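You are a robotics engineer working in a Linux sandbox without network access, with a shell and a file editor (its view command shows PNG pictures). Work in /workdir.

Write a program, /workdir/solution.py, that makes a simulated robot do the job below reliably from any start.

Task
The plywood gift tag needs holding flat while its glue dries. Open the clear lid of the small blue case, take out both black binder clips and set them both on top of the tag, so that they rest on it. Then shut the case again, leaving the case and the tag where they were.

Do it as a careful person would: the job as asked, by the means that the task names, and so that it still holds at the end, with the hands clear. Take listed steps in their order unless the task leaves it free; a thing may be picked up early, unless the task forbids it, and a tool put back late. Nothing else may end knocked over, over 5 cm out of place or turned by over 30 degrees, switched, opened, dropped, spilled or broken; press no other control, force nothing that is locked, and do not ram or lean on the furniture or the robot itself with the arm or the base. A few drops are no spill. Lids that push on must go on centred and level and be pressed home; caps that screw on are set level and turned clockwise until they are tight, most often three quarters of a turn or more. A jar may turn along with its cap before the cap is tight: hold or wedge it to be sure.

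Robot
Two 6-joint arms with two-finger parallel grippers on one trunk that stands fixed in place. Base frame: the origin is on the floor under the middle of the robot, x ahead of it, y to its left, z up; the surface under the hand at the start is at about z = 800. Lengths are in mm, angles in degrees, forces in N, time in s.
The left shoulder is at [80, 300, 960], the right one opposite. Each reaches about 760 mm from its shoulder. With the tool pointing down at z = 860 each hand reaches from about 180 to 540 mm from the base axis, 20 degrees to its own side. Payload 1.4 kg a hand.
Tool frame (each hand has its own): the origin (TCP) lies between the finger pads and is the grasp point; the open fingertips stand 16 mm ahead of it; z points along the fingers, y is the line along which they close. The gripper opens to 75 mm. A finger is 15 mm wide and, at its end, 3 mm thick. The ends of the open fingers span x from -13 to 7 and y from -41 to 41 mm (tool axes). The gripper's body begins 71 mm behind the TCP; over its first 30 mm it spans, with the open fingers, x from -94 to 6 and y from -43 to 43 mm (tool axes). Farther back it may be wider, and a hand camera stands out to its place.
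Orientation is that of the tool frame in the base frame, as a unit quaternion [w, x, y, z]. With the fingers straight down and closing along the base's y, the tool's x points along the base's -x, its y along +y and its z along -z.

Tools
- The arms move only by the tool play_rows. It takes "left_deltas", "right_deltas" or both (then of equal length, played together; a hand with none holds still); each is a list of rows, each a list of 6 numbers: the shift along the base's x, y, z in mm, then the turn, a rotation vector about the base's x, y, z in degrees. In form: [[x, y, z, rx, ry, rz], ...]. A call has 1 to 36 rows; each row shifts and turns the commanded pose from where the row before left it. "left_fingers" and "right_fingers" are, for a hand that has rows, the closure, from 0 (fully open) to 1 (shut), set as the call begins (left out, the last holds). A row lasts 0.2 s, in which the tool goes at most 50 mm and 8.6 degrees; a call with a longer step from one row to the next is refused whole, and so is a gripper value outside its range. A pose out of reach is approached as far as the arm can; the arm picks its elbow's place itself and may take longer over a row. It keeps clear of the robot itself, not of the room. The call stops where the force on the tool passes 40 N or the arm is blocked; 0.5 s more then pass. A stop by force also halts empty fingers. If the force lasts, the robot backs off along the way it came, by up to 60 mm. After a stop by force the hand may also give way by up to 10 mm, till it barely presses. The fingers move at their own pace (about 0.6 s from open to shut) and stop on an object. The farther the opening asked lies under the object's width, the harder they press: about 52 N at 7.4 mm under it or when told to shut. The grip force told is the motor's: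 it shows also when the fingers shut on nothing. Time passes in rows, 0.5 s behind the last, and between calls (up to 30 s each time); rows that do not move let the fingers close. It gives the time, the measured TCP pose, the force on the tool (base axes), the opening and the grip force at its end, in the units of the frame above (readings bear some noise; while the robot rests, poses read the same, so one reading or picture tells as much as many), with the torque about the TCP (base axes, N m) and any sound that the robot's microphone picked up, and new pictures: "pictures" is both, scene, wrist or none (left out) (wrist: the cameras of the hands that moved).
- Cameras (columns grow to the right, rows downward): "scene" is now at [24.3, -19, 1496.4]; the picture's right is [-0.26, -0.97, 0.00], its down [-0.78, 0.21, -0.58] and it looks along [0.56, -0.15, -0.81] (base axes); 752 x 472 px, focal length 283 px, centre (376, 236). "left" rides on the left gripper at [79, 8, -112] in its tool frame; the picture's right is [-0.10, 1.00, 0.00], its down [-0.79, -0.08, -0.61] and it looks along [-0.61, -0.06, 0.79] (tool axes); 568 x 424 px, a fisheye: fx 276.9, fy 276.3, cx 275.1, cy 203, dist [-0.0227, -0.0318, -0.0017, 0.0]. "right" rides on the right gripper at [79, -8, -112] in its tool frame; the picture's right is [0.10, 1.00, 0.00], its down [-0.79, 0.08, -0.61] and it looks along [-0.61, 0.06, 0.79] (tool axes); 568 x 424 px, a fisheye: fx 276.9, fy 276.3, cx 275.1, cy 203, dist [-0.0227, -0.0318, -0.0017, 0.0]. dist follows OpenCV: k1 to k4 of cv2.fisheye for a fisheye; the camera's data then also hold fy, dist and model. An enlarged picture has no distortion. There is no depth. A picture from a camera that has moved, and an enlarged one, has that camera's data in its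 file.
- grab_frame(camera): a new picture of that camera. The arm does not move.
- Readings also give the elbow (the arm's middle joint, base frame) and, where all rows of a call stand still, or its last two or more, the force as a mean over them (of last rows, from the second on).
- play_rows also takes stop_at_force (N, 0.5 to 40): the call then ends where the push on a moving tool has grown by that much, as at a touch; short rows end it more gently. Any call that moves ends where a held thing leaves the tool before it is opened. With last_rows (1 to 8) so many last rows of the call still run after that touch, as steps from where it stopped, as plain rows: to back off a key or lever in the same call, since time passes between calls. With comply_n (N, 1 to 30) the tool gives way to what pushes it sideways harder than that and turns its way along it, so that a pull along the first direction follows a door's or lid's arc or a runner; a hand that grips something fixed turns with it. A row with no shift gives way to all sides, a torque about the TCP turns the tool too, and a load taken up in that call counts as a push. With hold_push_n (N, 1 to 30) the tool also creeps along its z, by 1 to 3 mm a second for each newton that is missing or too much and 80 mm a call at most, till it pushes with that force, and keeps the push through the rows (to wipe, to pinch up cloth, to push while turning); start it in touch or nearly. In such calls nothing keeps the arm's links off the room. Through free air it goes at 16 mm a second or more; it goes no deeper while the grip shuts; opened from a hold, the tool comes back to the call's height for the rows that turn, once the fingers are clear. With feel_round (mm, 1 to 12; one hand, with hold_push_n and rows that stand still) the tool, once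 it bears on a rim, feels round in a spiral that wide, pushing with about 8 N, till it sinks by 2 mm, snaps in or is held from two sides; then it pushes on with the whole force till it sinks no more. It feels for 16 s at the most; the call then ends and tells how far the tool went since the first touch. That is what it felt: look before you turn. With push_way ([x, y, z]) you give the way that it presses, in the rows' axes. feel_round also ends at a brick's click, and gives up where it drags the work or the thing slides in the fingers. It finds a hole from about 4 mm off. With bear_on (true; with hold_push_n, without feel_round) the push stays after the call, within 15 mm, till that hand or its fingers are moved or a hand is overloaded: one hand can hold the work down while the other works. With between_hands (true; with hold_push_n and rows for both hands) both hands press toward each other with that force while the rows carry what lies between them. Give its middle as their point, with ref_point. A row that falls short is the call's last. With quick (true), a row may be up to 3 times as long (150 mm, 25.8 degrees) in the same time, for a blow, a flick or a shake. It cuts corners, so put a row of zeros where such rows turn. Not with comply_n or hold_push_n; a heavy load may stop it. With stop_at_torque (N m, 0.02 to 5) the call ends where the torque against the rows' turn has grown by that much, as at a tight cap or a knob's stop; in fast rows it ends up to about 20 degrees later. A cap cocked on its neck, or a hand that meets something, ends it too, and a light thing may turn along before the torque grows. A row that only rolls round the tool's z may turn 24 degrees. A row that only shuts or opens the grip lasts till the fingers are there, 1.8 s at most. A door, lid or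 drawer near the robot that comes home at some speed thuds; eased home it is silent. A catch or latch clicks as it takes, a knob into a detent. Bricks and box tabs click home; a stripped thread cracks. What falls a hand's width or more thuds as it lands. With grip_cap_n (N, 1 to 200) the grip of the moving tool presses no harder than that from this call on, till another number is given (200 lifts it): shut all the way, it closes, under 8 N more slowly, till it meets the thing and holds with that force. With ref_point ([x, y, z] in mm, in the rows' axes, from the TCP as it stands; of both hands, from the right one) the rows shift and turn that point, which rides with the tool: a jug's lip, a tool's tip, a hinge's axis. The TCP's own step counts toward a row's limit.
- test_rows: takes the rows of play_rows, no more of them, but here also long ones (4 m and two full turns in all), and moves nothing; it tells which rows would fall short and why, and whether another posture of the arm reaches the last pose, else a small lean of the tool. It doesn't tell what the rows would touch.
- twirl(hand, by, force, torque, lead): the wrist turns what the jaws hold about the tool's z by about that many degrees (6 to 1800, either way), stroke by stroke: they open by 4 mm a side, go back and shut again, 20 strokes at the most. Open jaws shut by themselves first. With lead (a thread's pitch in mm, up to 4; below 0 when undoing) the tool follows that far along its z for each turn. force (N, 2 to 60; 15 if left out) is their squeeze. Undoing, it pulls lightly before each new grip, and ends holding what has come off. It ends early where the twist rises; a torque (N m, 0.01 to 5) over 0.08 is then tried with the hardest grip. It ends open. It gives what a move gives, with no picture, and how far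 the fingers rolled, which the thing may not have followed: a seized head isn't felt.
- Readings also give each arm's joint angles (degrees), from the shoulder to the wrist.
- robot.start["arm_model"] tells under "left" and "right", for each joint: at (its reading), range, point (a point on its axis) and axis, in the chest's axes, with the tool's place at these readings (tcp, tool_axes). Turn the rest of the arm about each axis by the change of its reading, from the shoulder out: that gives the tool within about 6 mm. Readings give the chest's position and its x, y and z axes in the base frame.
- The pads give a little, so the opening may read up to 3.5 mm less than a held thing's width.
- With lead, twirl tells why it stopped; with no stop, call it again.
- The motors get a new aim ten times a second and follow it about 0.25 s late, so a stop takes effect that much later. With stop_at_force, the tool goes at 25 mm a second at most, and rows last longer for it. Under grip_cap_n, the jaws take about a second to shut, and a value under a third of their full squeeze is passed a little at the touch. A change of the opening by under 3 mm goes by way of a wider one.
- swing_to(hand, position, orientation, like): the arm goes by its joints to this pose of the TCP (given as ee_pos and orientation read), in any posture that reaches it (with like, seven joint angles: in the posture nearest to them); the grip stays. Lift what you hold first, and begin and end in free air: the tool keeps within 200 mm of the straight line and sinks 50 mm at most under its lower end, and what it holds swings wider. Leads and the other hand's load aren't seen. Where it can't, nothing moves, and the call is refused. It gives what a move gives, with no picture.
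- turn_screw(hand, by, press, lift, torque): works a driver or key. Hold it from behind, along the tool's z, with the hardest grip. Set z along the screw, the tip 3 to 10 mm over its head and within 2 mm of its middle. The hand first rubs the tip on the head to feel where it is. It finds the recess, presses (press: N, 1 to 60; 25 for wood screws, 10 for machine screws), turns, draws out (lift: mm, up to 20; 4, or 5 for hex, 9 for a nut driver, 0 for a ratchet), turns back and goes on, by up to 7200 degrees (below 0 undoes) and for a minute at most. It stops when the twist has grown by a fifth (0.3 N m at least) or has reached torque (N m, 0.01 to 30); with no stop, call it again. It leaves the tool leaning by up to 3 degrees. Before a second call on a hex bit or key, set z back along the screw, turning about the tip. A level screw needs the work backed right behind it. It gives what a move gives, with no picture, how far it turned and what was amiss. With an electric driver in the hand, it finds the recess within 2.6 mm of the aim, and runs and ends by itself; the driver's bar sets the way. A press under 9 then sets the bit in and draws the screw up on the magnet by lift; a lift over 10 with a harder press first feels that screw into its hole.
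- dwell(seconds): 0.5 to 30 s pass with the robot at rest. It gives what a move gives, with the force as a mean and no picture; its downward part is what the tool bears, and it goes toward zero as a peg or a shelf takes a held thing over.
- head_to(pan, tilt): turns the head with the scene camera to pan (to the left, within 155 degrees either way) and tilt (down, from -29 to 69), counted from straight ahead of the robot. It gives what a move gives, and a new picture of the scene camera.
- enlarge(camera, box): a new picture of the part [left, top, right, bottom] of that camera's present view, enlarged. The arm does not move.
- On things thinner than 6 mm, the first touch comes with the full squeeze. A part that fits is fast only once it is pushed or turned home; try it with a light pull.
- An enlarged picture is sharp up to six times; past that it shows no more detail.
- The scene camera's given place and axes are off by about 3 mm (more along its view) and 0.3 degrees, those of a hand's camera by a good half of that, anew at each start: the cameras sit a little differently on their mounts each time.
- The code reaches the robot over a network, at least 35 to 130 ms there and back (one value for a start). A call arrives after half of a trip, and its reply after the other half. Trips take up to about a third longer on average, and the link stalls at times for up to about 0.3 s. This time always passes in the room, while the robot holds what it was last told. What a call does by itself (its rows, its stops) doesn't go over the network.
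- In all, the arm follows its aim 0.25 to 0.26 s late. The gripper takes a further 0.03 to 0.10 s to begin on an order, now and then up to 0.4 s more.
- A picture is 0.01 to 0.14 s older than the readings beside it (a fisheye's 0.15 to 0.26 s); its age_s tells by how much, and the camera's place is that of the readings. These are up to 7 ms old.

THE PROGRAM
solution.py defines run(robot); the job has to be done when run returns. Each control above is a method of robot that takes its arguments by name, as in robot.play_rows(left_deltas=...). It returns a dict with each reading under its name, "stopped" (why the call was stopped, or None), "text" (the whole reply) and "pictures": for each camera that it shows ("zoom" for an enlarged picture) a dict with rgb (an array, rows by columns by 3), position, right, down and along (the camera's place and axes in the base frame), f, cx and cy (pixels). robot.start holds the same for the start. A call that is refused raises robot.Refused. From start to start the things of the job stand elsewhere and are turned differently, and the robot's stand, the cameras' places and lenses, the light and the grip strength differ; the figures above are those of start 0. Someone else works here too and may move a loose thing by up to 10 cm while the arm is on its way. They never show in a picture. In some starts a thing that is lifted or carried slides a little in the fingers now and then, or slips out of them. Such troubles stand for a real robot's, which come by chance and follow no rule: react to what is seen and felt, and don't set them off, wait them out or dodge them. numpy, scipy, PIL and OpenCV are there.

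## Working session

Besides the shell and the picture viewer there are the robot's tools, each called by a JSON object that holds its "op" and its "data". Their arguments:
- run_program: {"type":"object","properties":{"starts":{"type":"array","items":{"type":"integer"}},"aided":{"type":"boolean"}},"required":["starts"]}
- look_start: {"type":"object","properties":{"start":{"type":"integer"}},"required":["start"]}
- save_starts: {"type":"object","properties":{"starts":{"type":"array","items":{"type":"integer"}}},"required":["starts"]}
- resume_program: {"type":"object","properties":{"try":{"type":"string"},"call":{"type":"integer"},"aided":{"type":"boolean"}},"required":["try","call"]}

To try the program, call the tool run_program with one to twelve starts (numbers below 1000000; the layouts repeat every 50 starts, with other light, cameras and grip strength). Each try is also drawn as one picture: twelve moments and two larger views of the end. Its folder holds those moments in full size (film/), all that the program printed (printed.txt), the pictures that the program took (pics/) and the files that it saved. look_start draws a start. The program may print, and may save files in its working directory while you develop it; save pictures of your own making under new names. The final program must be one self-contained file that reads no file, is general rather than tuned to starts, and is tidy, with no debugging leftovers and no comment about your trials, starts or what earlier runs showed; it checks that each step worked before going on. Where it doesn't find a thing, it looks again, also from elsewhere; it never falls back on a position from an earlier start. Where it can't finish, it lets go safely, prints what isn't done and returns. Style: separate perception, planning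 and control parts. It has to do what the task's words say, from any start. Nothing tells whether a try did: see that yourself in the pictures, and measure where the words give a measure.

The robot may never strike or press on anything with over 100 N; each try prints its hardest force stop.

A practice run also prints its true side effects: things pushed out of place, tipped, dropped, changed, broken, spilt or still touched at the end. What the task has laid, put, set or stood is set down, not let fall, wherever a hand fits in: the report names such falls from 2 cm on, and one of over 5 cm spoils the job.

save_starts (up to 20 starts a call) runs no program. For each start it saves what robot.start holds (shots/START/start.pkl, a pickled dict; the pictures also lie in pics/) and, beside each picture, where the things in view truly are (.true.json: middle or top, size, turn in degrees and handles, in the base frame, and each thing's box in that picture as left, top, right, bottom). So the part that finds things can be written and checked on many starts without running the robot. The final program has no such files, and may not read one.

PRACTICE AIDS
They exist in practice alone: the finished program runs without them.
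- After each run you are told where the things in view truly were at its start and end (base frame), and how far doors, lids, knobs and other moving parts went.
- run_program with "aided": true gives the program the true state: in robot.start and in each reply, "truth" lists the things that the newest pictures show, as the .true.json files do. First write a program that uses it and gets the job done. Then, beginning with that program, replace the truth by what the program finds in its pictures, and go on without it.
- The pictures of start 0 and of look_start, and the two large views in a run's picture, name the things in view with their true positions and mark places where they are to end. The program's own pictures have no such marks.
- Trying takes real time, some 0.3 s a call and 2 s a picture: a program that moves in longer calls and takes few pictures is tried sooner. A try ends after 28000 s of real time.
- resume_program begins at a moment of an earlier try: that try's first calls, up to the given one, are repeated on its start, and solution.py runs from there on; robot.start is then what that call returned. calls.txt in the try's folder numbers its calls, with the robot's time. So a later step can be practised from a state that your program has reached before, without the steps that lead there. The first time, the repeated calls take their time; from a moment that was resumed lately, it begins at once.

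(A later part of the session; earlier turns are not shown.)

{"op": "run_program", "data": {"starts": [2,4,5,6,8,9,11,13,14,19], "aided": true}}

```text
start 2: the program ran to its end; ended at 235 s after 111 calls; force stops 0; side effects: none; picture: runs/020_start2/film.png
truly, at the start (base frame, mm): clip case lid middle [534.0, 150.0, 831.0], turned to -0.0 degrees (shut 0.0, open 120.0); binder clip middle [535.0, 175.0, 811.0], turned -85.0 degrees; plywood gift tag middle [452.0, -107.0, 801.0], turned -18.0 degrees; binder clip middle [535.0, 125.0, 811.0], turned -85.0 degrees; clip case middle [535.0, 150.0, 815.0], turned -90.0 degrees; grey ink pad lid middle [679.0, -422.0, 820.0], turned 2.0 degrees; grey ink pad middle [679.0, -422.0, 814.0], turned 2.0 degrees; stamps drawer middle [598.0, 415.0, 618.0], slid to 0.0 (shut 0.0, open 340.0); embosser crank middle [757.0, 375.0, 870.0], turned to 0.0 degrees (shut 0.0, open 360.0); masking tape strip middle [792.0, -274.0, 813.0], turned -90.0 degrees; inks drawer middle [598.0, 415.0, 514.0], slid to 0.0 (shut 0.0, open 340.0); background stamp middle [820.0, -413.0, 817.0], turned -89.0 degrees
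truly, at the end (base frame, mm): clip case lid middle [537.0, 152.0, 831.0], turned to -0.0 degrees (shut 0.0, open 120.0); binder clip middle [476.0, -111.0, 811.0], turned -98.0 degrees; plywood gift tag middle [452.0, -107.0, 801.0], turned -18.0 degrees; binder clip middle [433.0, -94.0, 811.0], turned -19.0 degrees; clip case middle [538.0, 152.0, 815.0], turned -89.0 degrees; grey ink pad lid middle [679.0, -422.0, 820.0], turned 2.0 degrees; grey ink pad middle [679.0, -422.0, 814.0], turned 2.0 degrees; stamps drawer middle [598.0, 415.0, 618.0], slid to 0.0 (shut 0.0, open 340.0); embosser crank middle [757.0, 375.0, 870.0], turned to 0.0 degrees (shut 0.0, open 360.0)
truly, parts that move: clip case lid turns from 0 (shut) to 120 (open) degrees: -0 at the start, -0 to 105.9 on the way, -0 at the end; stamps drawer slides from 0 (shut) to 340 (open) mm: 0 at the start, 0 to 0 on the way, 0 at the end; embosser crank turns from 0 (shut) to 360 (open) degrees: 0 at the start, 0 to 0 on the way, 0 at the end; inks drawer slides from 0 (shut) to 340 (open) mm: 0 at the start, 0 to 0 on the way, 0 at the end; embossing folder leaf turns from 0 (shut) to 112 (open) degrees: -0 at the start, -0 to -0 on the way, -0 at the end; embosser platform slides from 0 (shut) to 252 (open) mm: 0 at the start, 0 to 0 on the way, 0 at the end
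Done: both clips rest on the tag and the case is shut.

start 4: the program ran to its end; ended at 251 s after 116 calls; force stops 0; side effects: none; picture: runs/020_start4/film.png
truly, at the start (base frame, mm): clip case lid middle [534.0, 150.0, 831.0], turned to -0.0 degrees (shut 0.0, open 120.0); binder clip middle [535.0, 175.0, 811.0], turned -85.0 degrees; plywood gift tag middle [531.0, -106.0, 801.0], turned 86.0 degrees; binder clip middle [535.0, 125.0, 811.0], turned -85.0 degrees; clip case middle [535.0, 150.0, 815.0], turned -90.0 degrees; grey ink pad lid middle [679.0, -422.0, 820.0], turned 2.0 degrees; grey ink pad middle [679.0, -422.0, 814.0], turned 2.0 degrees; stamps drawer middle [598.0, 415.0, 618.0], slid to 0.0 (shut 0.0, open 340.0); embosser crank middle [757.0, 375.0, 870.0], turned to 0.0 degrees (shut 0.0, open 360.0); masking tape strip middle [792.0, -274.0, 813.0], turned -90.0 degrees; inks drawer middle [598.0, 415.0, 514.0], slid to 0.0 (shut 0.0, open 340.0); background stamp middle [820.0, -413.0, 817.0], turned -89.0 degrees
truly, at the end (base frame, mm): clip case lid middle [536.0, 151.0, 831.0], turned to -0.0 degrees (shut 0.0, open 120.0); binder clip middle [538.0, -94.0, 811.0], turned -144.0 degrees; plywood gift tag middle [531.0, -106.0, 801.0], turned 86.0 degrees; binder clip middle [538.0, -130.0, 811.0], turned -94.0 degrees; clip case middle [538.0, 151.0, 815.0], turned -89.0 degrees; grey ink pad lid middle [679.0, -422.0, 820.0], turned 2.0 degrees; grey ink pad middle [679.0, -422.0, 814.0], turned 2.0 degrees; stamps drawer middle [598.0, 415.0, 618.0], slid to 0.0 (shut 0.0, open 340.0); embosser crank middle [757.0, 375.0, 870.0], turned to 0.0 degrees (shut 0.0, open 360.0)
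truly, parts that move: clip case lid turns from 0 (shut) to 120 (open) degrees: -0 at the start, -0 to 104.7 on the way, -0 at the end; stamps drawer slides from 0 (shut) to 340 (open) mm: 0 at the start, 0 to 0 on the way, 0 at the end; embosser crank turns from 0 (shut) to 360 (open) degrees: 0 at the start, 0 to 0 on the way, 0 at the end; inks drawer slides from 0 (shut) to 340 (open) mm: 0 at the start, 0 to 0 on the way, 0 at the end; embossing folder leaf turns from 0 (shut) to 112 (open) degrees: -0 at the start, -0 to -0 on the way, -0 at the end; embosser platform slides from 0 (shut) to 252 (open) mm: 0 at the start, 0 to 0 on the way, 0 at the end
Done: both clips rest on the tag and the case is shut.

start 5: the program ran to its end; ended at 227 s after 105 calls; force stops 0; side effects: none; picture: runs/020_start5/film.png
truly, at the start (base frame, mm): clip case lid middle [534.0, 50.0, 831.0], turned to -0.0 degrees (shut 0.0, open 120.0); binder clip middle [535.0, 75.0, 811.0], turned -85.0 degrees; plywood gift tag middle [472.0, -72.0, 801.0], turned -166.0 degrees; binder clip middle [535.0, 25.0, 811.0], turned -85.0 degrees; clip case middle [535.0, 50.0, 815.0], turned -90.0 degrees; stamps drawer middle [598.0, 315.0, 618.0], slid to 0.0 (shut 0.0, open 340.0); embosser crank middle [757.0, 275.0, 870.0], turned to 0.0 degrees (shut 0.0, open 360.0); grey ink pad lid middle [679.0, -522.0, 820.0], turned 2.0 degrees; grey ink pad middle [679.0, -522.0, 814.0], turned 2.0 degrees; masking tape strip middle [792.0, -374.0, 813.0], turned -90.0 degrees; inks drawer middle [598.0, 315.0, 514.0], slid to 0.0 (shut 0.0, open 340.0); card panel middle [817.0, -266.0, 810.0], its own corners [[746.0, -213.0, 810.0], [748.0, -322.0, 810.0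], [889.0, -319.0, 810.0], [887.0, -210.0, 810.0]], 100% lying open
truly, at the end (base frame, mm): clip case lid middle [542.0, 49.0, 831.0], turned to -0.0 degrees (shut 0.0, open 120.0); binder clip middle [493.0, -76.0, 811.0], turned -89.0 degrees; plywood gift tag middle [472.0, -72.0, 801.0], turned -166.0 degrees; binder clip middle [449.0, -83.0, 811.0], turned -166.0 degrees; grey ink pad lid middle [679.0, -522.0, 820.0], turned 2.0 degrees; grey ink pad middle [679.0, -522.0, 814.0], turned 2.0 degrees; stamps drawer middle [598.0, 315.0, 618.0], slid to 0.0 (shut 0.0, open 340.0); clip case middle [543.0, 49.0, 815.0], turned -88.0 degrees; embosser crank middle [757.0, 275.0, 870.0], turned to 0.0 degrees (shut 0.0, open 360.0); masking tape strip middle [792.0, -374.0, 813.0], turned -90.0 degrees
truly, parts that move: clip case lid turns from 0 (shut) to 120 (open) degrees: -0 at the start, -0 to 106.1 on the way, -0 at the end; stamps drawer slides from 0 (shut) to 340 (open) mm: 0 at the start, 0 to 0 on the way, 0 at the end; embosser crank turns from 0 (shut) to 360 (open) degrees: 0 at the start, 0 to 0 on the way, 0 at the end; inks drawer slides from 0 (shut) to 340 (open) mm: 0 at the start, 0 to 0 on the way, 0 at the end; embossing folder leaf turns from 0 (shut) to 112 (open) degrees: -0 at the start, -0 to -0 on the way, -0 at the end; embosser platform slides from 0 (shut) to 252 (open) mm: 0 at the start, 0 to 0 on the way, 0 at the end
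Looking again, as the left hand cannot reach [471. -76. 858.]
Done: both clips rest on the tag and the case is shut.

start 6: the program ran to its end; ended at 205 s after 95 calls; force stops 0; side effects: none; picture: runs/020_start6/film.png
truly, at the start (base frame, mm): clip case lid middle [534.0, 100.0, 831.0], turned to -0.0 degrees (shut 0.0, open 120.0); binder clip middle [535.0, 125.0, 811.0], turned -85.0 degrees; plywood gift tag middle [416.0, -90.0, 801.0], turned 132.0 degrees; binder clip middle [535.0, 75.0, 811.0], turned -85.0 degrees; clip case middle [535.0, 100.0, 815.0], turned -90.0 degrees; grey ink pad lid middle [679.0, -472.0, 820.0], turned 2.0 degrees; grey ink pad middle [679.0, -472.0, 814.0], turned 2.0 degrees; stamps drawer middle [598.0, 365.0, 618.0], slid to 0.0 (shut 0.0, open 340.0); embosser crank middle [757.0, 325.0, 870.0], turned to 0.0 degrees (shut 0.0, open 360.0); masking tape strip middle [792.0, -324.0, 813.0], turned -90.0 degrees; inks drawer middle [598.0, 365.0, 514.0], slid to 0.0 (shut 0.0, open 340.0); card panel middle [817.0, -216.0, 810.0], its own corners [[746.0, -163.0, 810.0], [748.0, -272.0, 810.0], [889.0, -269.0, 810.0], [887.0, -160.0, 810.0]], 100% lying open
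truly, at the end (base frame, mm): clip case lid middle [538.0, 102.0, 831.0], turned to -0.0 degrees (shut 0.0, open 120.0); binder clip middle [412.0, -71.0, 811.0], turned -107.0 degrees; plywood gift tag middle [416.0, -90.0, 801.0], turned 132.0 degrees; binder clip middle [431.0, -110.0, 811.0], turned -116.0 degrees; clip case middle [539.0, 102.0, 815.0], turned -89.0 degrees; grey ink pad lid middle [679.0, -472.0, 820.0], turned 2.0 degrees; grey ink pad middle [679.0, -472.0, 814.0], turned 2.0 degrees; stamps drawer middle [598.0, 365.0, 618.0], slid to 0.0 (shut 0.0, open 340.0); embosser crank middle [757.0, 325.0, 870.0], turned to 0.0 degrees (shut 0.0, open 360.0); masking tape strip middle [792.0, -324.0, 813.0], turned -90.0 degrees; inks drawer middle [598.0, 365.0, 514.0], slid to 0.0 (shut 0.0, open 340.0)
truly, parts that move: clip case lid turns from 0 (shut) to 120 (open) degrees: -0 at the start, -0 to 105.6 on the way, -0 at the end; stamps drawer slides from 0 (shut) to 340 (open) mm: 0 at the start, 0 to 0 on the way, 0 at the end; embosser crank turns from 0 (shut) to 360 (open) degrees: 0 at the start, 0 to 0 on the way, 0 at the end; inks drawer slides from 0 (shut) to 340 (open) mm: 0 at the start, 0 to 0 on the way, 0 at the end; embossing folder leaf turns from 0 (shut) to 112 (open) degrees: -0 at the start, -0 to -0 on the way, -0 at the end; embosser platform slides from 0 (shut) to 252 (open) mm: 0 at the start, 0 to 0 on the way, 0 at the end
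Done: both clips rest on the tag and the case is shut.

start 8: the program ran to its end; ended at 193 s after 92 calls; force stops 0; side effects: none; picture: runs/020_start8/film.png
truly, at the start (base frame, mm): clip case lid middle [534.0, 150.0, 831.0], turned to -0.0 degrees (shut 0.0, open 120.0); binder clip middle [535.0, 175.0, 811.0], turned -85.0 degrees; plywood gift tag middle [485.0, -19.0, 801.0], turned 158.0 degrees; binder clip middle [535.0, 125.0, 811.0], turned -85.0 degrees; clip case middle [535.0, 150.0, 815.0], turned -90.0 degrees; grey ink pad lid middle [679.0, -422.0, 820.0], turned 2.0 degrees; grey ink pad middle [679.0, -422.0, 814.0], turned 2.0 degrees; stamps drawer middle [598.0, 415.0, 618.0], slid to 0.0 (shut 0.0, open 340.0); embosser crank middle [757.0, 375.0, 870.0], turned to 0.0 degrees (shut 0.0, open 360.0); masking tape strip middle [792.0, -274.0, 813.0], turned -90.0 degrees; background stamp middle [820.0, -413.0, 817.0], turned -89.0 degrees; inks drawer middle [598.0, 415.0, 514.0], slid to 0.0 (shut 0.0, open 340.0); card panel middle [817.0, -166.0, 810.0], its own corners [[746.0, -113.0, 810.0], [748.0, -222.0, 810.0], [889.0, -219.0, 810.0], [887.0, -110.0, 810.0]], 100% lying open
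truly, at the end (base frame, mm): clip case lid middle [540.0, 148.0, 831.0], turned to -0.0 degrees (shut 0.0, open 120.0); binder clip middle [471.0, -2.0, 811.0], turned -95.0 degrees; plywood gift tag middle [485.0, -19.0, 801.0], turned 158.0 degrees; binder clip middle [505.0, -31.0, 811.0], turned -92.0 degrees; clip case middle [541.0, 148.0, 815.0], turned -89.0 degrees; grey ink pad lid middle [679.0, -422.0, 820.0], turned 2.0 degrees; grey ink pad middle [679.0, -422.0, 814.0], turned 2.0 degrees; stamps drawer middle [598.0, 415.0, 618.0], slid to 0.0 (shut 0.0, open 340.0); embosser crank middle [757.0, 375.0, 870.0], turned to 0.0 degrees (shut 0.0, open 360.0); inks drawer middle [598.0, 415.0, 514.0], slid to 0.0 (shut 0.0, open 340.0)
truly, parts that move: clip case lid turns from 0 (shut) to 120 (open) degrees: -0 at the start, -0 to 105.9 on the way, -0 at the end; stamps drawer slides from 0 (shut) to 340 (open) mm: 0 at the start, 0 to 0 on the way, 0 at the end; embosser crank turns from 0 (shut) to 360 (open) degrees: 0 at the start, 0 to 0 on the way, 0 at the end; inks drawer slides from 0 (shut) to 340 (open) mm: 0 at the start, 0 to 0 on the way, 0 at the end; embossing folder leaf turns from 0 (shut) to 112 (open) degrees: -0 at the start, -0 to -0 on the way, -0 at the end; embosser platform slides from 0 (shut) to 252 (open) mm: 0 at the start, 0 to 0 on the way, 0 at the end
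Done: both clips rest on the tag and the case is shut.

start 9: the program ran to its end; ended at 310 s after 155 calls; force stops 11, the hardest at 40 N; side effects: none; picture: runs/020_start9/film.png
truly, at the start (base frame, mm): clip case lid middle [484.0, 50.0, 831.0], turned to -0.0 degrees (shut 0.0, open 120.0); binder clip middle [485.0, 75.0, 811.0], turned -85.0 degrees; plywood gift tag middle [440.0, -151.0, 801.0], turned 0.0 degrees; binder clip middle [485.0, 25.0, 811.0], turned -85.0 degrees; clip case middle [485.0, 50.0, 815.0], turned -90.0 degrees; stamps drawer middle [548.0, 315.0, 618.0], slid to 0.0 (shut 0.0, open 340.0); embosser crank middle [707.0, 275.0, 870.0], turned to 0.0 degrees (shut 0.0, open 360.0); grey ink pad lid middle [629.0, -522.0, 820.0], turned 2.0 degrees; grey ink pad middle [629.0, -522.0, 814.0], turned 2.0 degrees; masking tape strip middle [742.0, -374.0, 813.0], turned -90.0 degrees; card panel middle [767.0, -266.0, 810.0], its own corners [[696.0, -213.0, 810.0], [698.0, -322.0, 810.0], [839.0, -319.0, 810.0], [837.0, -210.0, 810.0]], 100% lying open; inks drawer middle [548.0, 315.0, 514.0], slid to 0.0 (shut 0.0, open 340.0); stamping press middle [798.0, -290.0, 812.0], turned -90.0 degrees; scrap paper sheet middle [798.0, -288.0, 809.0], its own corners [[689.0, -206.0, 809.0], [690.0, -371.0, 809.0], [907.0, -370.0, 809.0], [906.0, -204.0, 809.0]], 100% lying open; lilac ink pad middle [759.0, -104.0, 814.0], turned -105.0 degrees; glass craft mat middle [808.0, -344.0, 802.0], turned -90.0 degrees
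truly, at the end (base frame, mm): clip case lid middle [545.0, 48.0, 877.0], turned to 105.2 degrees (shut 0.0, open 120.0); binder clip middle [432.0, -127.0, 810.0], turned 173.0 degrees; plywood gift tag middle [438.0, -154.0, 801.0], turned -1.0 degrees; binder clip middle [411.0, -152.0, 811.0], turned -2.0 degrees; clip case middle [486.0, 48.0, 815.0], turned -90.0 degrees; grey ink pad lid middle [629.0, -522.0, 820.0], turned 2.0 degrees; grey ink pad middle [629.0, -522.0, 814.0], turned 2.0 degrees; lilac ink pad middle [759.0, -104.0, 814.0], turned -105.0 degrees; masking tape strip middle [742.0, -374.0, 813.0], turned -90.0 degrees; card panel middle [767.0, -266.0, 810.0], its own corners [[696.0, -213.0, 810.0], [698.0, -322.0, 810.0], [839.0, -319.0, 810.0], [837.0, -210.0, 810.0]], 100% lying open; stamping press middle [798.0, -290.0, 812.0], turned -90.0 degrees; background stamp middle [770.0, -513.0, 817.0], turned -89.0 degrees; scrap paper sheet middle [798.0, -288.0, 809.0], its own corners [[689.0, -206.0, 809.0], [690.0, -371.0, 809.0], [907.0, -370.0, 809.0], [906.0, -204.0, 809.0]], 100% lying open
truly, parts that move: clip case lid turns from 0 (shut) to 120 (open) degrees: -0 at the start, -0 to 105.2 on the way, 105.2 at the end; stamps drawer slides from 0 (shut) to 340 (open) mm: 0 at the start, 0 to 0 on the way, 0 at the end; embosser crank turns from 0 (shut) to 360 (open) degrees: 0 at the start, 0 to 0 on the way, 0 at the end; inks drawer slides from 0 (shut) to 340 (open) mm: 0 at the start, 0 to 0 on the way, 0 at the end; embossing folder leaf turns from 0 (shut) to 112 (open) degrees: -0 at the start, -0 to -0 on the way, -0 at the end; embosser platform slides from 0 (shut) to 252 (open) mm: 0 at the start, 0 to 0 on the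 way, 0 at the end
Looking again, as the right hand cannot reach [470.  69. 860.]
Looking again, as the left hand was stopped (stopped in row 1 (left hand): the force on the tool passed its limit at 40 N (the readings are from after the stop); the commanded pose is now the measured one)
Looking again, as the left hand was stopped (stopped in row 4 (left hand): the force on the tool passed its limit at 40 N (the readings are from after the stop); the commanded pose is now the measured one)
Looking again, as the left hand was stopped (stopped in row 6 (left hand): the force on the tool passed its limit at 40 N (the readings are from after the stop); the commanded pose is now the measured one)
Looking again, as the left hand was stopped (stopped in row 4 (left hand): the force on the tool passed its limit at 40 N (the readings are from after the stop); the commanded pose is now the measured one)
Looking again, as the left hand was stopped (stopped in row 5 (left hand): the force on the tool passed its limit at 40 N (the readings are from after the stop); the commanded pose is now the measured one)
Looking again, as the left hand was stopped (stopped in row 5 (left hand): the force on the tool passed its limit at 40 N (the readings are from after the stop); the commanded pose is now the measured one)
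Looking again, as the left hand was stopped (stopped in row 4 (left hand): the force on the tool passed its limit at 40 N (the readings are from after the stop); the commanded pose is now the measured one)
Looking again, as the left hand was stopped (stopped in row 4 (left hand): the force on the tool passed its limit at 40 N (the readings are from after the stop); the commanded pose is now the measured one)
Looking again, as the left hand was stopped (stopped in row 4 (left hand): the force on the tool passed its limit at 40 N (the readings are from after the stop); the commanded pose is now the measured one)
Not done, as the left hand was stopped (stopped in row 3 (left hand): the force on the tool passed its limit at 40 N (the readings are from after the stop); the commanded pose is now the measured one). Last seen: 1 of the two clips not on the tag, the case open.

start 11: the program ran to its end; ended at 202 s after 91 calls; force stops 0; side effects: none; picture: runs/020_start11/film.png
truly, at the start (base frame, mm): clip case lid middle [434.0, 100.0, 831.0], turned to -0.0 degrees (shut 0.0, open 120.0); binder clip middle [435.0, 125.0, 811.0], turned -85.0 degrees; plywood gift tag middle [444.0, -195.0, 801.0], turned -134.0 degrees; binder clip middle [435.0, 75.0, 811.0], turned -85.0 degrees; clip case middle [435.0, 100.0, 815.0], turned -90.0 degrees; grey ink pad lid middle [579.0, -472.0, 820.0], turned 2.0 degrees; grey ink pad middle [579.0, -472.0, 814.0], turned 2.0 degrees; embosser crank middle [657.0, 325.0, 870.0], turned to 0.0 degrees (shut 0.0, open 360.0); stamps drawer middle [498.0, 365.0, 618.0], slid to 0.0 (shut 0.0, open 340.0); masking tape strip middle [692.0, -324.0, 813.0], turned -90.0 degrees; card panel middle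 [717.0, -216.0, 810.0], its own corners [[646.0, -163.0, 810.0], [648.0, -272.0, 810.0], [789.0, -269.0, 810.0], [787.0, -160.0, 810.0]], 100% lying open; scrap paper sheet middle [748.0, -238.0, 809.0], its own corners [[639.0, -156.0, 809.0], [640.0, -321.0, 809.0], [857.0, -320.0, 809.0], [856.0, -154.0, 809.0]], 100% lying open; stamping press middle [748.0, -240.0, 812.0], turned -90.0 degrees; background stamp middle [720.0, -463.0, 817.0], turned -89.0 degrees; glass craft mat middle [758.0, -294.0, 802.0], turned -90.0 degrees; stamping press lid middle [749.0, -446.0, 812.0], turned to 181.0 degrees (shut 0.0, open 181.0)
truly, at the end (base frame, mm): clip case lid middle [438.0, 103.0, 831.0], turned to -0.0 degrees (shut 0.0, open 120.0); binder clip middle [440.0, -213.0, 811.0], turned -93.0 degrees; plywood gift tag middle [444.0, -195.0, 801.0], turned -134.0 degrees; binder clip middle [465.0, -183.0, 811.0], turned -133.0 degrees; grey ink pad lid middle [579.0, -472.0, 820.0], turned 2.0 degrees; grey ink pad middle [579.0, -472.0, 814.0], turned 2.0 degrees; clip case middle [439.0, 103.0, 815.0], turned -89.0 degrees; embosser crank middle [657.0, 325.0, 870.0], turned to 0.0 degrees (shut 0.0, open 360.0); stamps drawer middle [498.0, 365.0, 618.0], slid to 0.0 (shut 0.0, open 340.0); masking tape strip middle [692.0, -324.0, 813.0], turned -90.0 degrees; background stamp middle [720.0, -463.0, 817.0], turned -89.0 degrees; card panel middle [717.0, -216.0, 810.0], its own corners [[646.0, -163.0, 810.0], [648.0, -272.0, 810.0], [789.0, -269.0, 810.0], [787.0, -160.0, 810.0]], 100% lying open; stamping press lid middle [749.0, -446.0, 812.0], turned to 181.0 degrees (shut 0.0, open 181.0); foam pad middle [749.0, -455.0, 807.0], its own corners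 [[636.0, -377.0, 807.0], [644.0, -543.0, 806.0], [862.0, -532.0, 807.0], [854.0, -367.0, 807.0]], 100% lying open; inks drawer middle [498.0, 365.0, 514.0], slid to 0.0 (shut 0.0, open 340.0); glass craft mat middle [758.0, -294.0, 802.0], turned -90.0 degrees
truly, parts that move: clip case lid turns from 0 (shut) to 120 (open) degrees: -0 at the start, -0 to 105 on the way, -0 at the end; embosser crank turns from 0 (shut) to 360 (open) degrees: 0 at the start, 0 to 0 on the way, 0 at the end; stamps drawer slides from 0 (shut) to 340 (open) mm: 0 at the start, 0 to 0 on the way, 0 at the end; stamping press lid turns from 0 (shut) to 181 (open) degrees: 181 at the start, 181 to 181 on the way, 181 at the end; inks drawer slides from 0 (shut) to 340 (open) mm: 0 at the start, 0 to 0 on the way, 0 at the end; embossing folder leaf turns from 0 (shut) to 112 (open) degrees: -0 at the start, -0 to -0 on the way, -0 at the end; embosser platform slides from 0 (shut) to 252 (open) mm: 0 at the start, 0 to 0 on the way, 0 at the end
Done: both clips rest on the tag and the case is shut.

start 13: the program ran to its end; ended at 188 s after 88 calls; force stops 0; side effects: none; picture: runs/020_start13/film.png
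truly, at the start (base frame, mm): clip case lid middle [534.0, 150.0, 831.0], turned to -0.0 degrees (shut 0.0, open 120.0); binder clip middle [535.0, 175.0, 811.0], turned -85.0 degrees; plywood gift tag middle [504.0, -4.0, 801.0], turned 6.0 degrees; binder clip middle [535.0, 125.0, 811.0], turned -85.0 degrees; clip case middle [535.0, 150.0, 815.0], turned -90.0 degrees; grey ink pad lid middle [679.0, -422.0, 820.0], turned 2.0 degrees; grey ink pad middle [679.0, -422.0, 814.0], turned 2.0 degrees; stamps drawer middle [598.0, 415.0, 618.0], slid to 0.0 (shut 0.0, open 340.0); embosser crank middle [757.0, 375.0, 870.0], turned to 0.0 degrees (shut 0.0, open 360.0); masking tape strip middle [792.0, -274.0, 813.0], turned -90.0 degrees; inks drawer middle [598.0, 415.0, 514.0], slid to 0.0 (shut 0.0, open 340.0); background stamp middle [820.0, -413.0, 817.0], turned -89.0 degrees; card panel middle [817.0, -166.0, 810.0], its own corners [[746.0, -113.0, 810.0], [748.0, -222.0, 810.0], [889.0, -219.0, 810.0], [887.0, -110.0, 810.0]], 100% lying open
truly, at the end (base frame, mm): clip case lid middle [537.0, 152.0, 831.0], turned to -0.0 degrees (shut 0.0, open 120.0); binder clip middle [490.0, -14.0, 811.0], turned -113.0 degrees; plywood gift tag middle [504.0, -4.0, 801.0], turned 6.0 degrees; binder clip middle [532.0, -7.0, 811.0], turned -154.0 degrees; clip case middle [539.0, 152.0, 815.0], turned -88.0 degrees; grey ink pad lid middle [679.0, -422.0, 820.0], turned 2.0 degrees; grey ink pad middle [679.0, -422.0, 814.0], turned 2.0 degrees; stamps drawer middle [598.0, 415.0, 618.0], slid to 0.0 (shut 0.0, open 340.0); embosser crank middle [757.0, 375.0, 870.0], turned to 0.0 degrees (shut 0.0, open 360.0)
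truly, parts that move: clip case lid turns from 0 (shut) to 120 (open) degrees: -0 at the start, -0 to 105.6 on the way, -0 at the end; stamps drawer slides from 0 (shut) to 340 (open) mm: 0 at the start, 0 to 0 on the way, 0 at the end; embosser crank turns from 0 (shut) to 360 (open) degrees: 0 at the start, 0 to 0 on the way, 0 at the end; inks drawer slides from 0 (shut) to 340 (open) mm: 0 at the start, 0 to 0 on the way, 0 at the end; embossing folder leaf turns from 0 (shut) to 112 (open) degrees: -0 at the start, -0 to -0 on the way, -0 at the end; embosser platform slides from 0 (shut) to 252 (open) mm: 0 at the start, 0 to 0 on the way, 0 at the end
Done: both clips rest on the tag and the case is shut.

start 14: the program ran to its end; ended at 227 s after 103 calls; force stops 0; side effects: none; picture: runs/020_start14/film.png
truly, at the start (base frame, mm): clip case lid middle [534.0, 100.0, 831.0], turned to -0.0 degrees (shut 0.0, open 120.0); binder clip middle [535.0, 125.0, 811.0], turned -85.0 degrees; plywood gift tag middle [472.0, -119.0, 801.0], turned 158.0 degrees; binder clip middle [535.0, 75.0, 811.0], turned -85.0 degrees; clip case middle [535.0, 100.0, 815.0], turned -90.0 degrees; grey ink pad lid middle [679.0, -472.0, 820.0], turned 2.0 degrees; grey ink pad middle [679.0, -472.0, 814.0], turned 2.0 degrees; stamps drawer middle [598.0, 365.0, 618.0], slid to 0.0 (shut 0.0, open 340.0); embosser crank middle [757.0, 325.0, 870.0], turned to 0.0 degrees (shut 0.0, open 360.0); masking tape strip middle [792.0, -324.0, 813.0], turned -90.0 degrees; inks drawer middle [598.0, 365.0, 514.0], slid to 0.0 (shut 0.0, open 340.0); card panel middle [817.0, -216.0, 810.0], its own corners [[746.0, -163.0, 810.0], [748.0, -272.0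, 810.0], [889.0, -269.0, 810.0], [887.0, -160.0, 810.0]], 100% lying open
truly, at the end (base frame, mm): clip case lid middle [539.0, 102.0, 831.0], turned to -0.0 degrees (shut 0.0, open 120.0); binder clip middle [454.0, -115.0, 811.0], turned -168.0 degrees; plywood gift tag middle [472.0, -119.0, 801.0], turned 158.0 degrees; binder clip middle [495.0, -119.0, 811.0], turned -23.0 degrees; clip case middle [541.0, 102.0, 815.0], turned -90.0 degrees; grey ink pad lid middle [679.0, -472.0, 820.0], turned 2.0 degrees; grey ink pad middle [679.0, -472.0, 814.0], turned 2.0 degrees; stamps drawer middle [598.0, 365.0, 618.0], slid to 0.0 (shut 0.0, open 340.0); embosser crank middle [757.0, 325.0, 870.0], turned to 0.0 degrees (shut 0.0, open 360.0)
truly, parts that move: clip case lid turns from 0 (shut) to 120 (open) degrees: -0 at the start, -0 to 106.7 on the way, -0 at the end; stamps drawer slides from 0 (shut) to 340 (open) mm: 0 at the start, 0 to 0 on the way, 0 at the end; embosser crank turns from 0 (shut) to 360 (open) degrees: 0 at the start, 0 to 0 on the way, 0 at the end; inks drawer slides from 0 (shut) to 340 (open) mm: 0 at the start, 0 to 0 on the way, 0 at the end; embossing folder leaf turns from 0 (shut) to 112 (open) degrees: -0 at the start, -0 to -0 on the way, -0 at the end; embosser platform slides from 0 (shut) to 252 (open) mm: 0 at the start, 0 to 0 on the way, 0 at the end
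Done: both clips rest on the tag and the case is shut.

start 19: the program ran to its end; ended at 249 s after 115 calls; force stops 2, the hardest at 40 N; side effects: none; picture: runs/020_start19/film.png
truly, at the start (base frame, mm): clip case lid middle [534.0, 100.0, 831.0], turned to -0.0 degrees (shut 0.0, open 120.0); binder clip middle [535.0, 125.0, 811.0], turned -85.0 degrees; plywood gift tag middle [590.0, -53.0, 801.0], turned 19.0 degrees; binder clip middle [535.0, 75.0, 811.0], turned -85.0 degrees; clip case middle [535.0, 100.0, 815.0], turned -90.0 degrees; grey ink pad lid middle [679.0, -472.0, 820.0], turned 2.0 degrees; grey ink pad middle [679.0, -472.0, 814.0], turned 2.0 degrees; stamps drawer middle [598.0, 365.0, 618.0], slid to 0.0 (shut 0.0, open 340.0); embosser crank middle [757.0, 325.0, 870.0], turned to 0.0 degrees (shut 0.0, open 360.0); masking tape strip middle [792.0, -324.0, 813.0], turned -90.0 degrees; inks drawer middle [598.0, 365.0, 514.0], slid to 0.0 (shut 0.0, open 340.0); card panel middle [817.0, -216.0, 810.0], its own corners [[746.0, -163.0, 810.0], [748.0, -272.0, 810.0], [889.0, -269.0, 810.0], [887.0, -160.0, 810.0]], 100% lying open
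truly, at the end (base frame, mm): clip case lid middle [535.0, 102.0, 831.0], turned to -0.0 degrees (shut 0.0, open 120.0); binder clip middle [577.0, -62.0, 811.0], turned -119.0 degrees; plywood gift tag middle [590.0, -53.0, 801.0], turned 19.0 degrees; binder clip middle [619.0, -48.0, 812.0], turned -112.0 degrees; clip case middle [536.0, 102.0, 815.0], turned -90.0 degrees; grey ink pad lid middle [679.0, -472.0, 820.0], turned 2.0 degrees; grey ink pad middle [679.0, -472.0, 814.0], turned 2.0 degrees; stamps drawer middle [598.0, 365.0, 618.0], slid to 0.0 (shut 0.0, open 340.0); embosser crank middle [757.0, 325.0, 870.0], turned to 0.0 degrees (shut 0.0, open 360.0); masking tape strip middle [792.0, -324.0, 813.0], turned -90.0 degrees
truly, parts that move: clip case lid turns from 0 (shut) to 120 (open) degrees: -0 at the start, -0 to 104.4 on the way, -0 at the end; stamps drawer slides from 0 (shut) to 340 (open) mm: 0 at the start, 0 to 0 on the way, 0 at the end; embosser crank turns from 0 (shut) to 360 (open) degrees: 0 at the start, 0 to 0 on the way, 0 at the end; inks drawer slides from 0 (shut) to 340 (open) mm: 0 at the start, 0 to 0 on the way, 0 at the end; embossing folder leaf turns from 0 (shut) to 112 (open) degrees: -0 at the start, -0 to -0 on the way, -0 at the end; embosser platform slides from 0 (shut) to 252 (open) mm: 0 at the start, 0 to 0 on the way, 0 at the end
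Looking again, as the left hand was stopped (stopped in row 1 (left hand): the force on the tool passed its limit at 40 N (the readings are from after the stop); the commanded pose is now the measured one)
Looking again, as the left hand was stopped (stopped in row 5 (left hand): the force on the tool passed its limit at 40 N (the readings are from after the stop); the commanded pose is now the measured one)
Done: both clips rest on the tag and the case is shut.
```

```bash
cd /workdir; python3 dev/sm.py 020 | cut -c1-260; sed -n '/ plan /,$p' runs/020_start9/say.txt | cut -c1-170 | grep -v -E "find_clips|fit_tag" | sed -n 18,75p
```

```text
020_start11 l60:0>105 [R20/0 r2.9 y-44 s6.9] [R25/0 r6.2 y-3 s6.7] l20:0>72 l30:0>0 <#91 t202 Done: both clips rest on the tag and the case is shut.>
    min: loc 131.00 case 0.60 clip 0.40 tag 0.75 | scene tag 0.63 clip2 0.61 clip3max 0.41 | settle max 5.5
020_start13 l60:0>105 [L20/0 r3.1 y-63 s6.9] sag2.7(0.44) [L20/0 r7.5 y-23 s8.1] l40:0>72 l30:0>0 <#78 heard: thud> <#88 t188 Done: both clips rest on the tag and the case is shut.>
    min: loc 86.00 case 0.64 clip 0.55 tag 0.78 | scene tag 0.56 clip2 0.63 clip3max 0.29 | settle max 4.1
020_start14 l60:0>105 [L20/0 r3.0 y0 relay] [R20/0 r38.2 y67 s6.9] [L25/0 r6.1 y-82 s7.4] l45:0>72 l30:0>0 <#103 t227 Done: both clips rest on the tag and the case is shut.>
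    min: loc 59.00 case 0.60 clip 0.41 tag 0.69 | scene tag 0.49 clip2 0.62 clip3max 0.27 | settle max 4.4
020_start19 l60:0>105 [L20/0 r3.2 y0 relay] [L35/0 r36.2 y-21 s6.0] sag10.1(0.44) sag10.6(0.42) <#55 STOP stopped in row 1 (left hand): the force on the tool passed its limit at 40 N (the readings are from a> <#55 t111 Looking again, as the left hand was stopp
    min: loc 18.00 case 0.63 clip 0.40 tag 0.07 | scene tag 0.42 clip2 0.65 clip3max 0.31 | settle max 3.5
020_start2 l60:0>105 [L20/0 r3.2 y0 relay] sag2.9(0.54) [R20/0 r46.2 y72 s6.9] [L25/0 r6.6 y-8 s5.9] l40:0>72 l30:0>0 <#111 t235 Done: both clips rest on the tag and the case is shut.>
    min: loc 89.00 case 0.60 clip 0.46 tag 0.58 | scene tag 0.68 clip2 0.63 clip3max 0.31 | settle max 2.3
020_start4 l60:0>105 [L20/0 r3.0 y0 relay] [R25/0 r39.6 y-4 s6.9] [L30/0 r3.9 y-54 s6.9] l35:0>72 l30:0>0 <#116 t251 Done: both clips rest on the tag and the case is shut.>
    min: loc 104.00 case 0.59 clip 0.39 tag 0.83 | scene tag 0.65 clip2 0.62 clip3max 0.34 | settle max 6.4
020_start5 l60:0>105 [L25/0 r2.2 y-76 s7.0] [L25/0 r7.3 y4 s7.4] <#67 t130 Looking again, as the left hand cannot reach [471. -76. 858.]> l50:0>72 l35:0>0 <#95 heard: thud> <#105 t226 Done: both clips rest on the tag and the case is shut.>
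    min: loc 40.00 case 0.60 clip 0.44 tag 0.56 | scene tag 0.68 clip2 0.66 clip3max 0.27 | settle max 5.7
020_start6 l60:0>105 [L20/0 r3.0 y-28 s5.4] [L20/0 r7.5 y-18 s6.0] l45:0>72 l30:0>0 <#95 t205 Done: both clips rest on the tag and the case is shut.>
    min: loc 65.00 case 0.62 clip 0.58 tag 0.73 | scene tag 0.66 clip2 0.61 clip3max 0.48 | settle max 4.3
020_start8 l60:0>105 [L20/0 r3.2 y-2 s5.4] [L20/0 r7.5 y-2 s5.6] sag3.8(0.50) l40:0>72 l30:0>0 <#81 heard: thud> <#92 t193 Done: both clips rest on the tag and the case is shut.>
    min: loc 2.00 case 0.62 clip 0.53 tag 0.65 | scene tag 0.56 clip2 0.62 clip3max 0.26 | settle max 6.7
020_start9 l60:0>105 [R15/0 r3.6 y90 s6.9] [R20/0 r7.1 y-80 s7.4] <#47 t103 Looking again, as the right hand cannot reach [470.  69. 860.]> <#48 STOP stopped in row 1 (right hand): the force on the tool changed by as much as was asked; the commanded p> [L25/0 
    min: loc 13.00 case 0.65 clip 0.44 tag 0.06 | scene tag 0.45 clip2 0.56 clip3max 0.45 | settle max 5.6
   #40 t82 follow right 6 to [ 420.1 -170.5  855.2  -90. ] miss [-0.   0.3  0.4] rot [-0.2 -0.   0.2] F [-0.2  1.5 -3.3] w 38.4
   #41 t87 follow right 21 to [ 360. -380.  900.  180.] miss [ 1.  -0.3  0.8] rot [-0.  -0.4 -0.2] F [ 0.7 -1.   0. ] w 38.4
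#42 t87 examine 1.1s case [490.5  46.2 800.    0. ] lid 107.2 tag [ 443.6 -153.7  800.   180. ] clips ['[ 420.5 -151.   803.    89.5]', '[491.8  71.3 802.    5.1]']
#43 t87 plan 0.5s Grip(hand='right', pitch=20, heading=0, sag=0.0) room 7.1 to [ 467.6 -159.7  803.   -80. ] slack 7.4 bare 184
   #44 t98 follow right 36 to [ 468.9   69.3  863.6 -174.9] miss [ 0.5 -0.4  0.2] rot [ 0.  -0.2  0.1] F [-0.3 -1.1  0.5] w 41.0
     locate n=236 shift [-0.3 -2.5 -2. ] [-0.2  0.3 -0.2]
     hand fit clip [491.8  71.3 802.    5.1] -> [493.2  71.  802.    5.4] 0.5
   #46 t101 follow right 9 to [ 470.4   68.9  821.6 -174.6] miss [1.  0.4 0.7] rot [ 0.2 -0.3  0.1] F [-1.6 -1.9 -0.4] w 41.0
   #46 t101 settled miss [1.  0.4 0.7]
   #47 t103 hold 31.2
#47 t103 PRINT Looking again, as the right hand cannot reach [470.  69. 860.]
#47 t103 WITHDRAW
  #48 STOP stopped in row 1 (right hand): the force on the tool changed by as much as was asked; the commanded pose now lies on the row's line, as far along as the tool g
   #50 t108 follow right 6 to [ 470.1   69.   852.5 -174.5] miss [-0.  -0.  -1.4] rot [-0.3  0.4 -0.1] F [-6.8 -7.7 -0.9] w 41.0
   #51 t116 follow right 36 to [ 360. -380.  900. -180.] miss [ 0.4  0.1 -0.1] rot [ 0.   0.3 -0.2] F [ 4.4 -0.3  0.3] w 41.0
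#52 t116 examine 1.2s case [490.5  44.3 800.    0.1] lid 107.5 tag [ 443.6 -153.7  800.   180. ] clips ['[ 420.6 -151.   803.    89.5]', '[492.4  69.9 802.    4.8]']
#53 t116 plan 0.4s Grip(hand='left', pitch=25, heading=0, sag=0.0) room 6.9 to [ 467.6 -159.7  803.   -80. ] slack 7.4 bare 184
   #54 t125 follow left 26 to [ 468.2   67.9  863.5 -175.2] miss [-1.  -0.4  2.7] rot [-0.5 -0.4  0.3] F [-2.4  1.6  0.4] w 41.0
     locate n=201 shift [-1.5 -0.   0.7] [-0.2  0.1  0.2]
     hand fit clip [492.4  69.9 802.    4.8] -> [493.1  69.4 802.    5. ] 0.44
   #56 t128 follow left 10 to [ 468.9   67.3  821.5 -175. ] miss [ 0.5 -0.5  1.3] rot [-0.4 -0.4  0.3] F [-0.6  1.8 -0.2] w 41.0
   #57 t129 settled miss [ 0.4 -0.6  0.6]
   #58 t132 hold 31.5
   #59 t134 follow left 8 to [ 468.9   67.3  864.5 -175. ] miss [-0.3 -0.6  3.7] rot [-0.6 -0.5  0.3] F [ 0.   0.8 -2.4] w 31.5
   #59 t134 hold 31.5
     sag 0.0 score 0.38 0.1s
   #61 t139 follow left 21 to [ 463.4 -135.8  846.5  100. ] miss [-14.8   7.2 -25.1] rot [ 3.1  4.3 -0.4] F [-8.3 11.1  1.6] w 31.5
   #61 t139 hold 31.5
     sag 0.0 score 0.35 0.1s
     locate n=13 shift [-12.3   7.6   3.7] [ 2.  -2.4  1.2]
     hand fit tag [ 443.6 -153.7  800.   180. ] -> [ 442.8 -162.7  800.  -179.5] 0.06
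  #64 STOP stopped in row 1 (left hand): the force on the tool passed its limit at 40 N (the readings are from after the stop); the commanded pose is now the measured one
#64 t141 PRINT Looking again, as the left hand was stopped (stopped in row 1 (left hand): the force on the tool passed its limit at 40 N (the readings are from after the 
#64 t141 WITHDRAW
  #65 STOP stopped in row 2 (left hand): the force on the tool changed by as much as was asked; the commanded pose now lies on the row's line, as far along as the tool go
  #67 STOP stopped in row 4 (left hand): the force on the tool passed its limit at 40 N (the readings are from after the stop); the commanded pose is now the measured one
#67 t146 PRINT Looking again, as the left hand was stopped (stopped in row 4 (left hand): the force on the tool passed its limit at 40 N (the readings are from after the 
#67 t146 WITHDRAW
  #69 STOP stopped in row 6 (left hand): the force on the tool passed its limit at 40 N (the readings are from after the stop); the commanded pose is now the measured one
#69 t151 PRINT Looking again, as the left hand was stopped (stopped in row 6 (left hand): the force on the tool passed its limit at 40 N (the readings are from after the 
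#69 t151 WITHDRAW
   #72 t163 follow left 44 to [ 360.  380.  900. -180.] miss [ -3.1   4.5 -10.3] rot [-0.6  1.2  0.7] F [3.3 0.1 0.2] w 41.4
#73 t163 examine 0.2s None
#75 t163 examine 1.6s case [490.9  45.3 800.   -0.1] lid 108.0 tag [ 440.2 -157.2  800.   179.3] clips ['[ 412.5 -159.5  803.    94. ]', '[ 444.2 -139.   800.   -63.1]']
#76 t163 plan 0.2s Grip(hand='right', pitch=20, heading=0, sag=0.0) room 14.3 to [ 417.8 -150.9  803.    89.3] slack 6.9 bare 164
   #77 t176 follow right 22 to [ 414.1 -182.4  864.6  -86. ] miss [0.4 1.6 4. ] rot [ 0.1 -0.2  0.3] F [-0.6 -1.   1.4] w 41.0
     locate n=201 shift [-0.2 -0.2  2.1] [ 0.3 -0.4 -0.1]
     hand fit clip [ 412.5 -159.5  803.    94. ] -> [ 414.3 -160.3  803.    93.4] 0.59
   #79 t180 follow right 10 to [ 415.7 -183.2  822.6  -86.6] miss [-0.8  0.2  2.9] rot [ 0.   0.5 -0.3] F [-2.2 -0.8  0.4] w 41.0
   #85 t187 settled miss [-1.6 -0.  -0.9]
   #86 t189 hold 30.8
   #87 t191 follow right 5 to [ 415.7 -183.2  846.6  -86.6] miss [-1.  -0.   2.4] rot [-0.2  0.3 -0.3] F [-0.3  1.  -2.2] w 30.8
   #87 t191 hold 30.8
     sag 1.0 score 0.51 0.1s
   #89 t193 follow right 7 to [ 417.5 -173.9  847.6  -90.7] miss [-0.5  0.6  2. ] rot [0.1 0.2 0.1] F [-3.  -1.4  2. ] w 30.8
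   #89 t193 hold 30.8
     sag 1.0 score 0.52 0.1s
     locate n=223 shift [ 0.3  0.1 -0.4] [-0.   0.2  0.1]
```

```bash
cd /workdir; grep -B8 -A6 STOP runs/020_start19/say.txt | cut -c1-170 | grep -v -E "find_clips|fit_tag"; grep -B8 -A3 "cannot reach" runs/020_start5/say.txt | cut -c1-170
```

```text
   #50 t106 hold 31.0
     sag 10.1 score 0.44 0.1s
   #52 t109 follow left 13 to [594.9 -40.1 856.1 158.2] miss [ -6.1   3.9 -15.5] rot [ 1.2  2.1 -0.2] F [-9.3  6.5  0. ] w 31.0
   #52 t109 hold 31.0
     sag 10.6 score 0.42 0.1s
     locate n=18 shift [-14.9  -1.   -8.6] [ 1.8 -3.  -2.5]
     hand fit tag [ 589.3  -53.7  800.  -161.8] -> [ 597.2  -48.9  800.  -160.1] 0.07
  #55 STOP stopped in row 1 (left hand): the force on the tool passed its limit at 40 N (the readings are from after the stop); the commanded pose is now the measured one
#55 t111 PRINT Looking again, as the left hand was stopped (stopped in row 1 (left hand): the force on the tool passed its limit at 40 N (the readings are from after the 
#55 t111 WITHDRAW
  #56 STOP stopped in row 2 (left hand): the force on the tool changed by as much as was asked; the commanded pose now lies on the row's line, as far along as the tool go
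  #58 STOP stopped in row 5 (left hand): the force on the tool passed its limit at 40 N (the readings are from after the stop); the commanded pose is now the measured one
#58 t117 PRINT Looking again, as the left hand was stopped (stopped in row 5 (left hand): the force on the tool passed its limit at 40 N (the readings are from after the 
#58 t117 WITHDRAW
   #61 t129 follow left 41 to [ 360.  380.  900. -180.] miss [-1.   1.4 -7.1] rot [-0.1  1.1 -0. ] F [ 3.1 -0.4  0.6] w 41.2
#62 t129 examine 0.2s None
     sag 0.0 score 0.46 0.1s
   #60 t121 follow left 16 to [ 470.2  -71.2  846.5 -176. ] miss [0.7 0.9 0.6] rot [-0.3 -0.4 -0.1] F [ 4.9 -5.1 -1. ] w 31.0
   #60 t121 hold 31.0
     sag 0.0 score 0.49 0.1s
     locate n=227 shift [ 0.4 -0.3 -2.4] [ 0.2  0.2 -0.1]
     hand fit tag [470.4 -72.4 800.   14. ] -> [471.4 -78.2 800.   11.3] 0.56
   #63 t124 follow left 5 to [ 471.3  -77.   824.5 -178.7] miss [-0.8  0.7 -6. ] rot [ 0.1  0.  -0.4] F [-5.1  4.8 -0.7] w 31.0
   #66 t128 settled miss [ 0.7 -0.6 -1.3]
#67 t130 PRINT Looking again, as the left hand cannot reach [471. -76. 858.]
#67 t130 WITHDRAW
   #70 t142 follow left 44 to [360. 380. 900. 180.] miss [ 0.5  0.1 -0.4] rot [-0.5 -0.  -0.2] F [ 3.1 -0.7  0.6] w 41.1
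     fit_tag [470.4 -72.4 800.   14. ] 0.71
```

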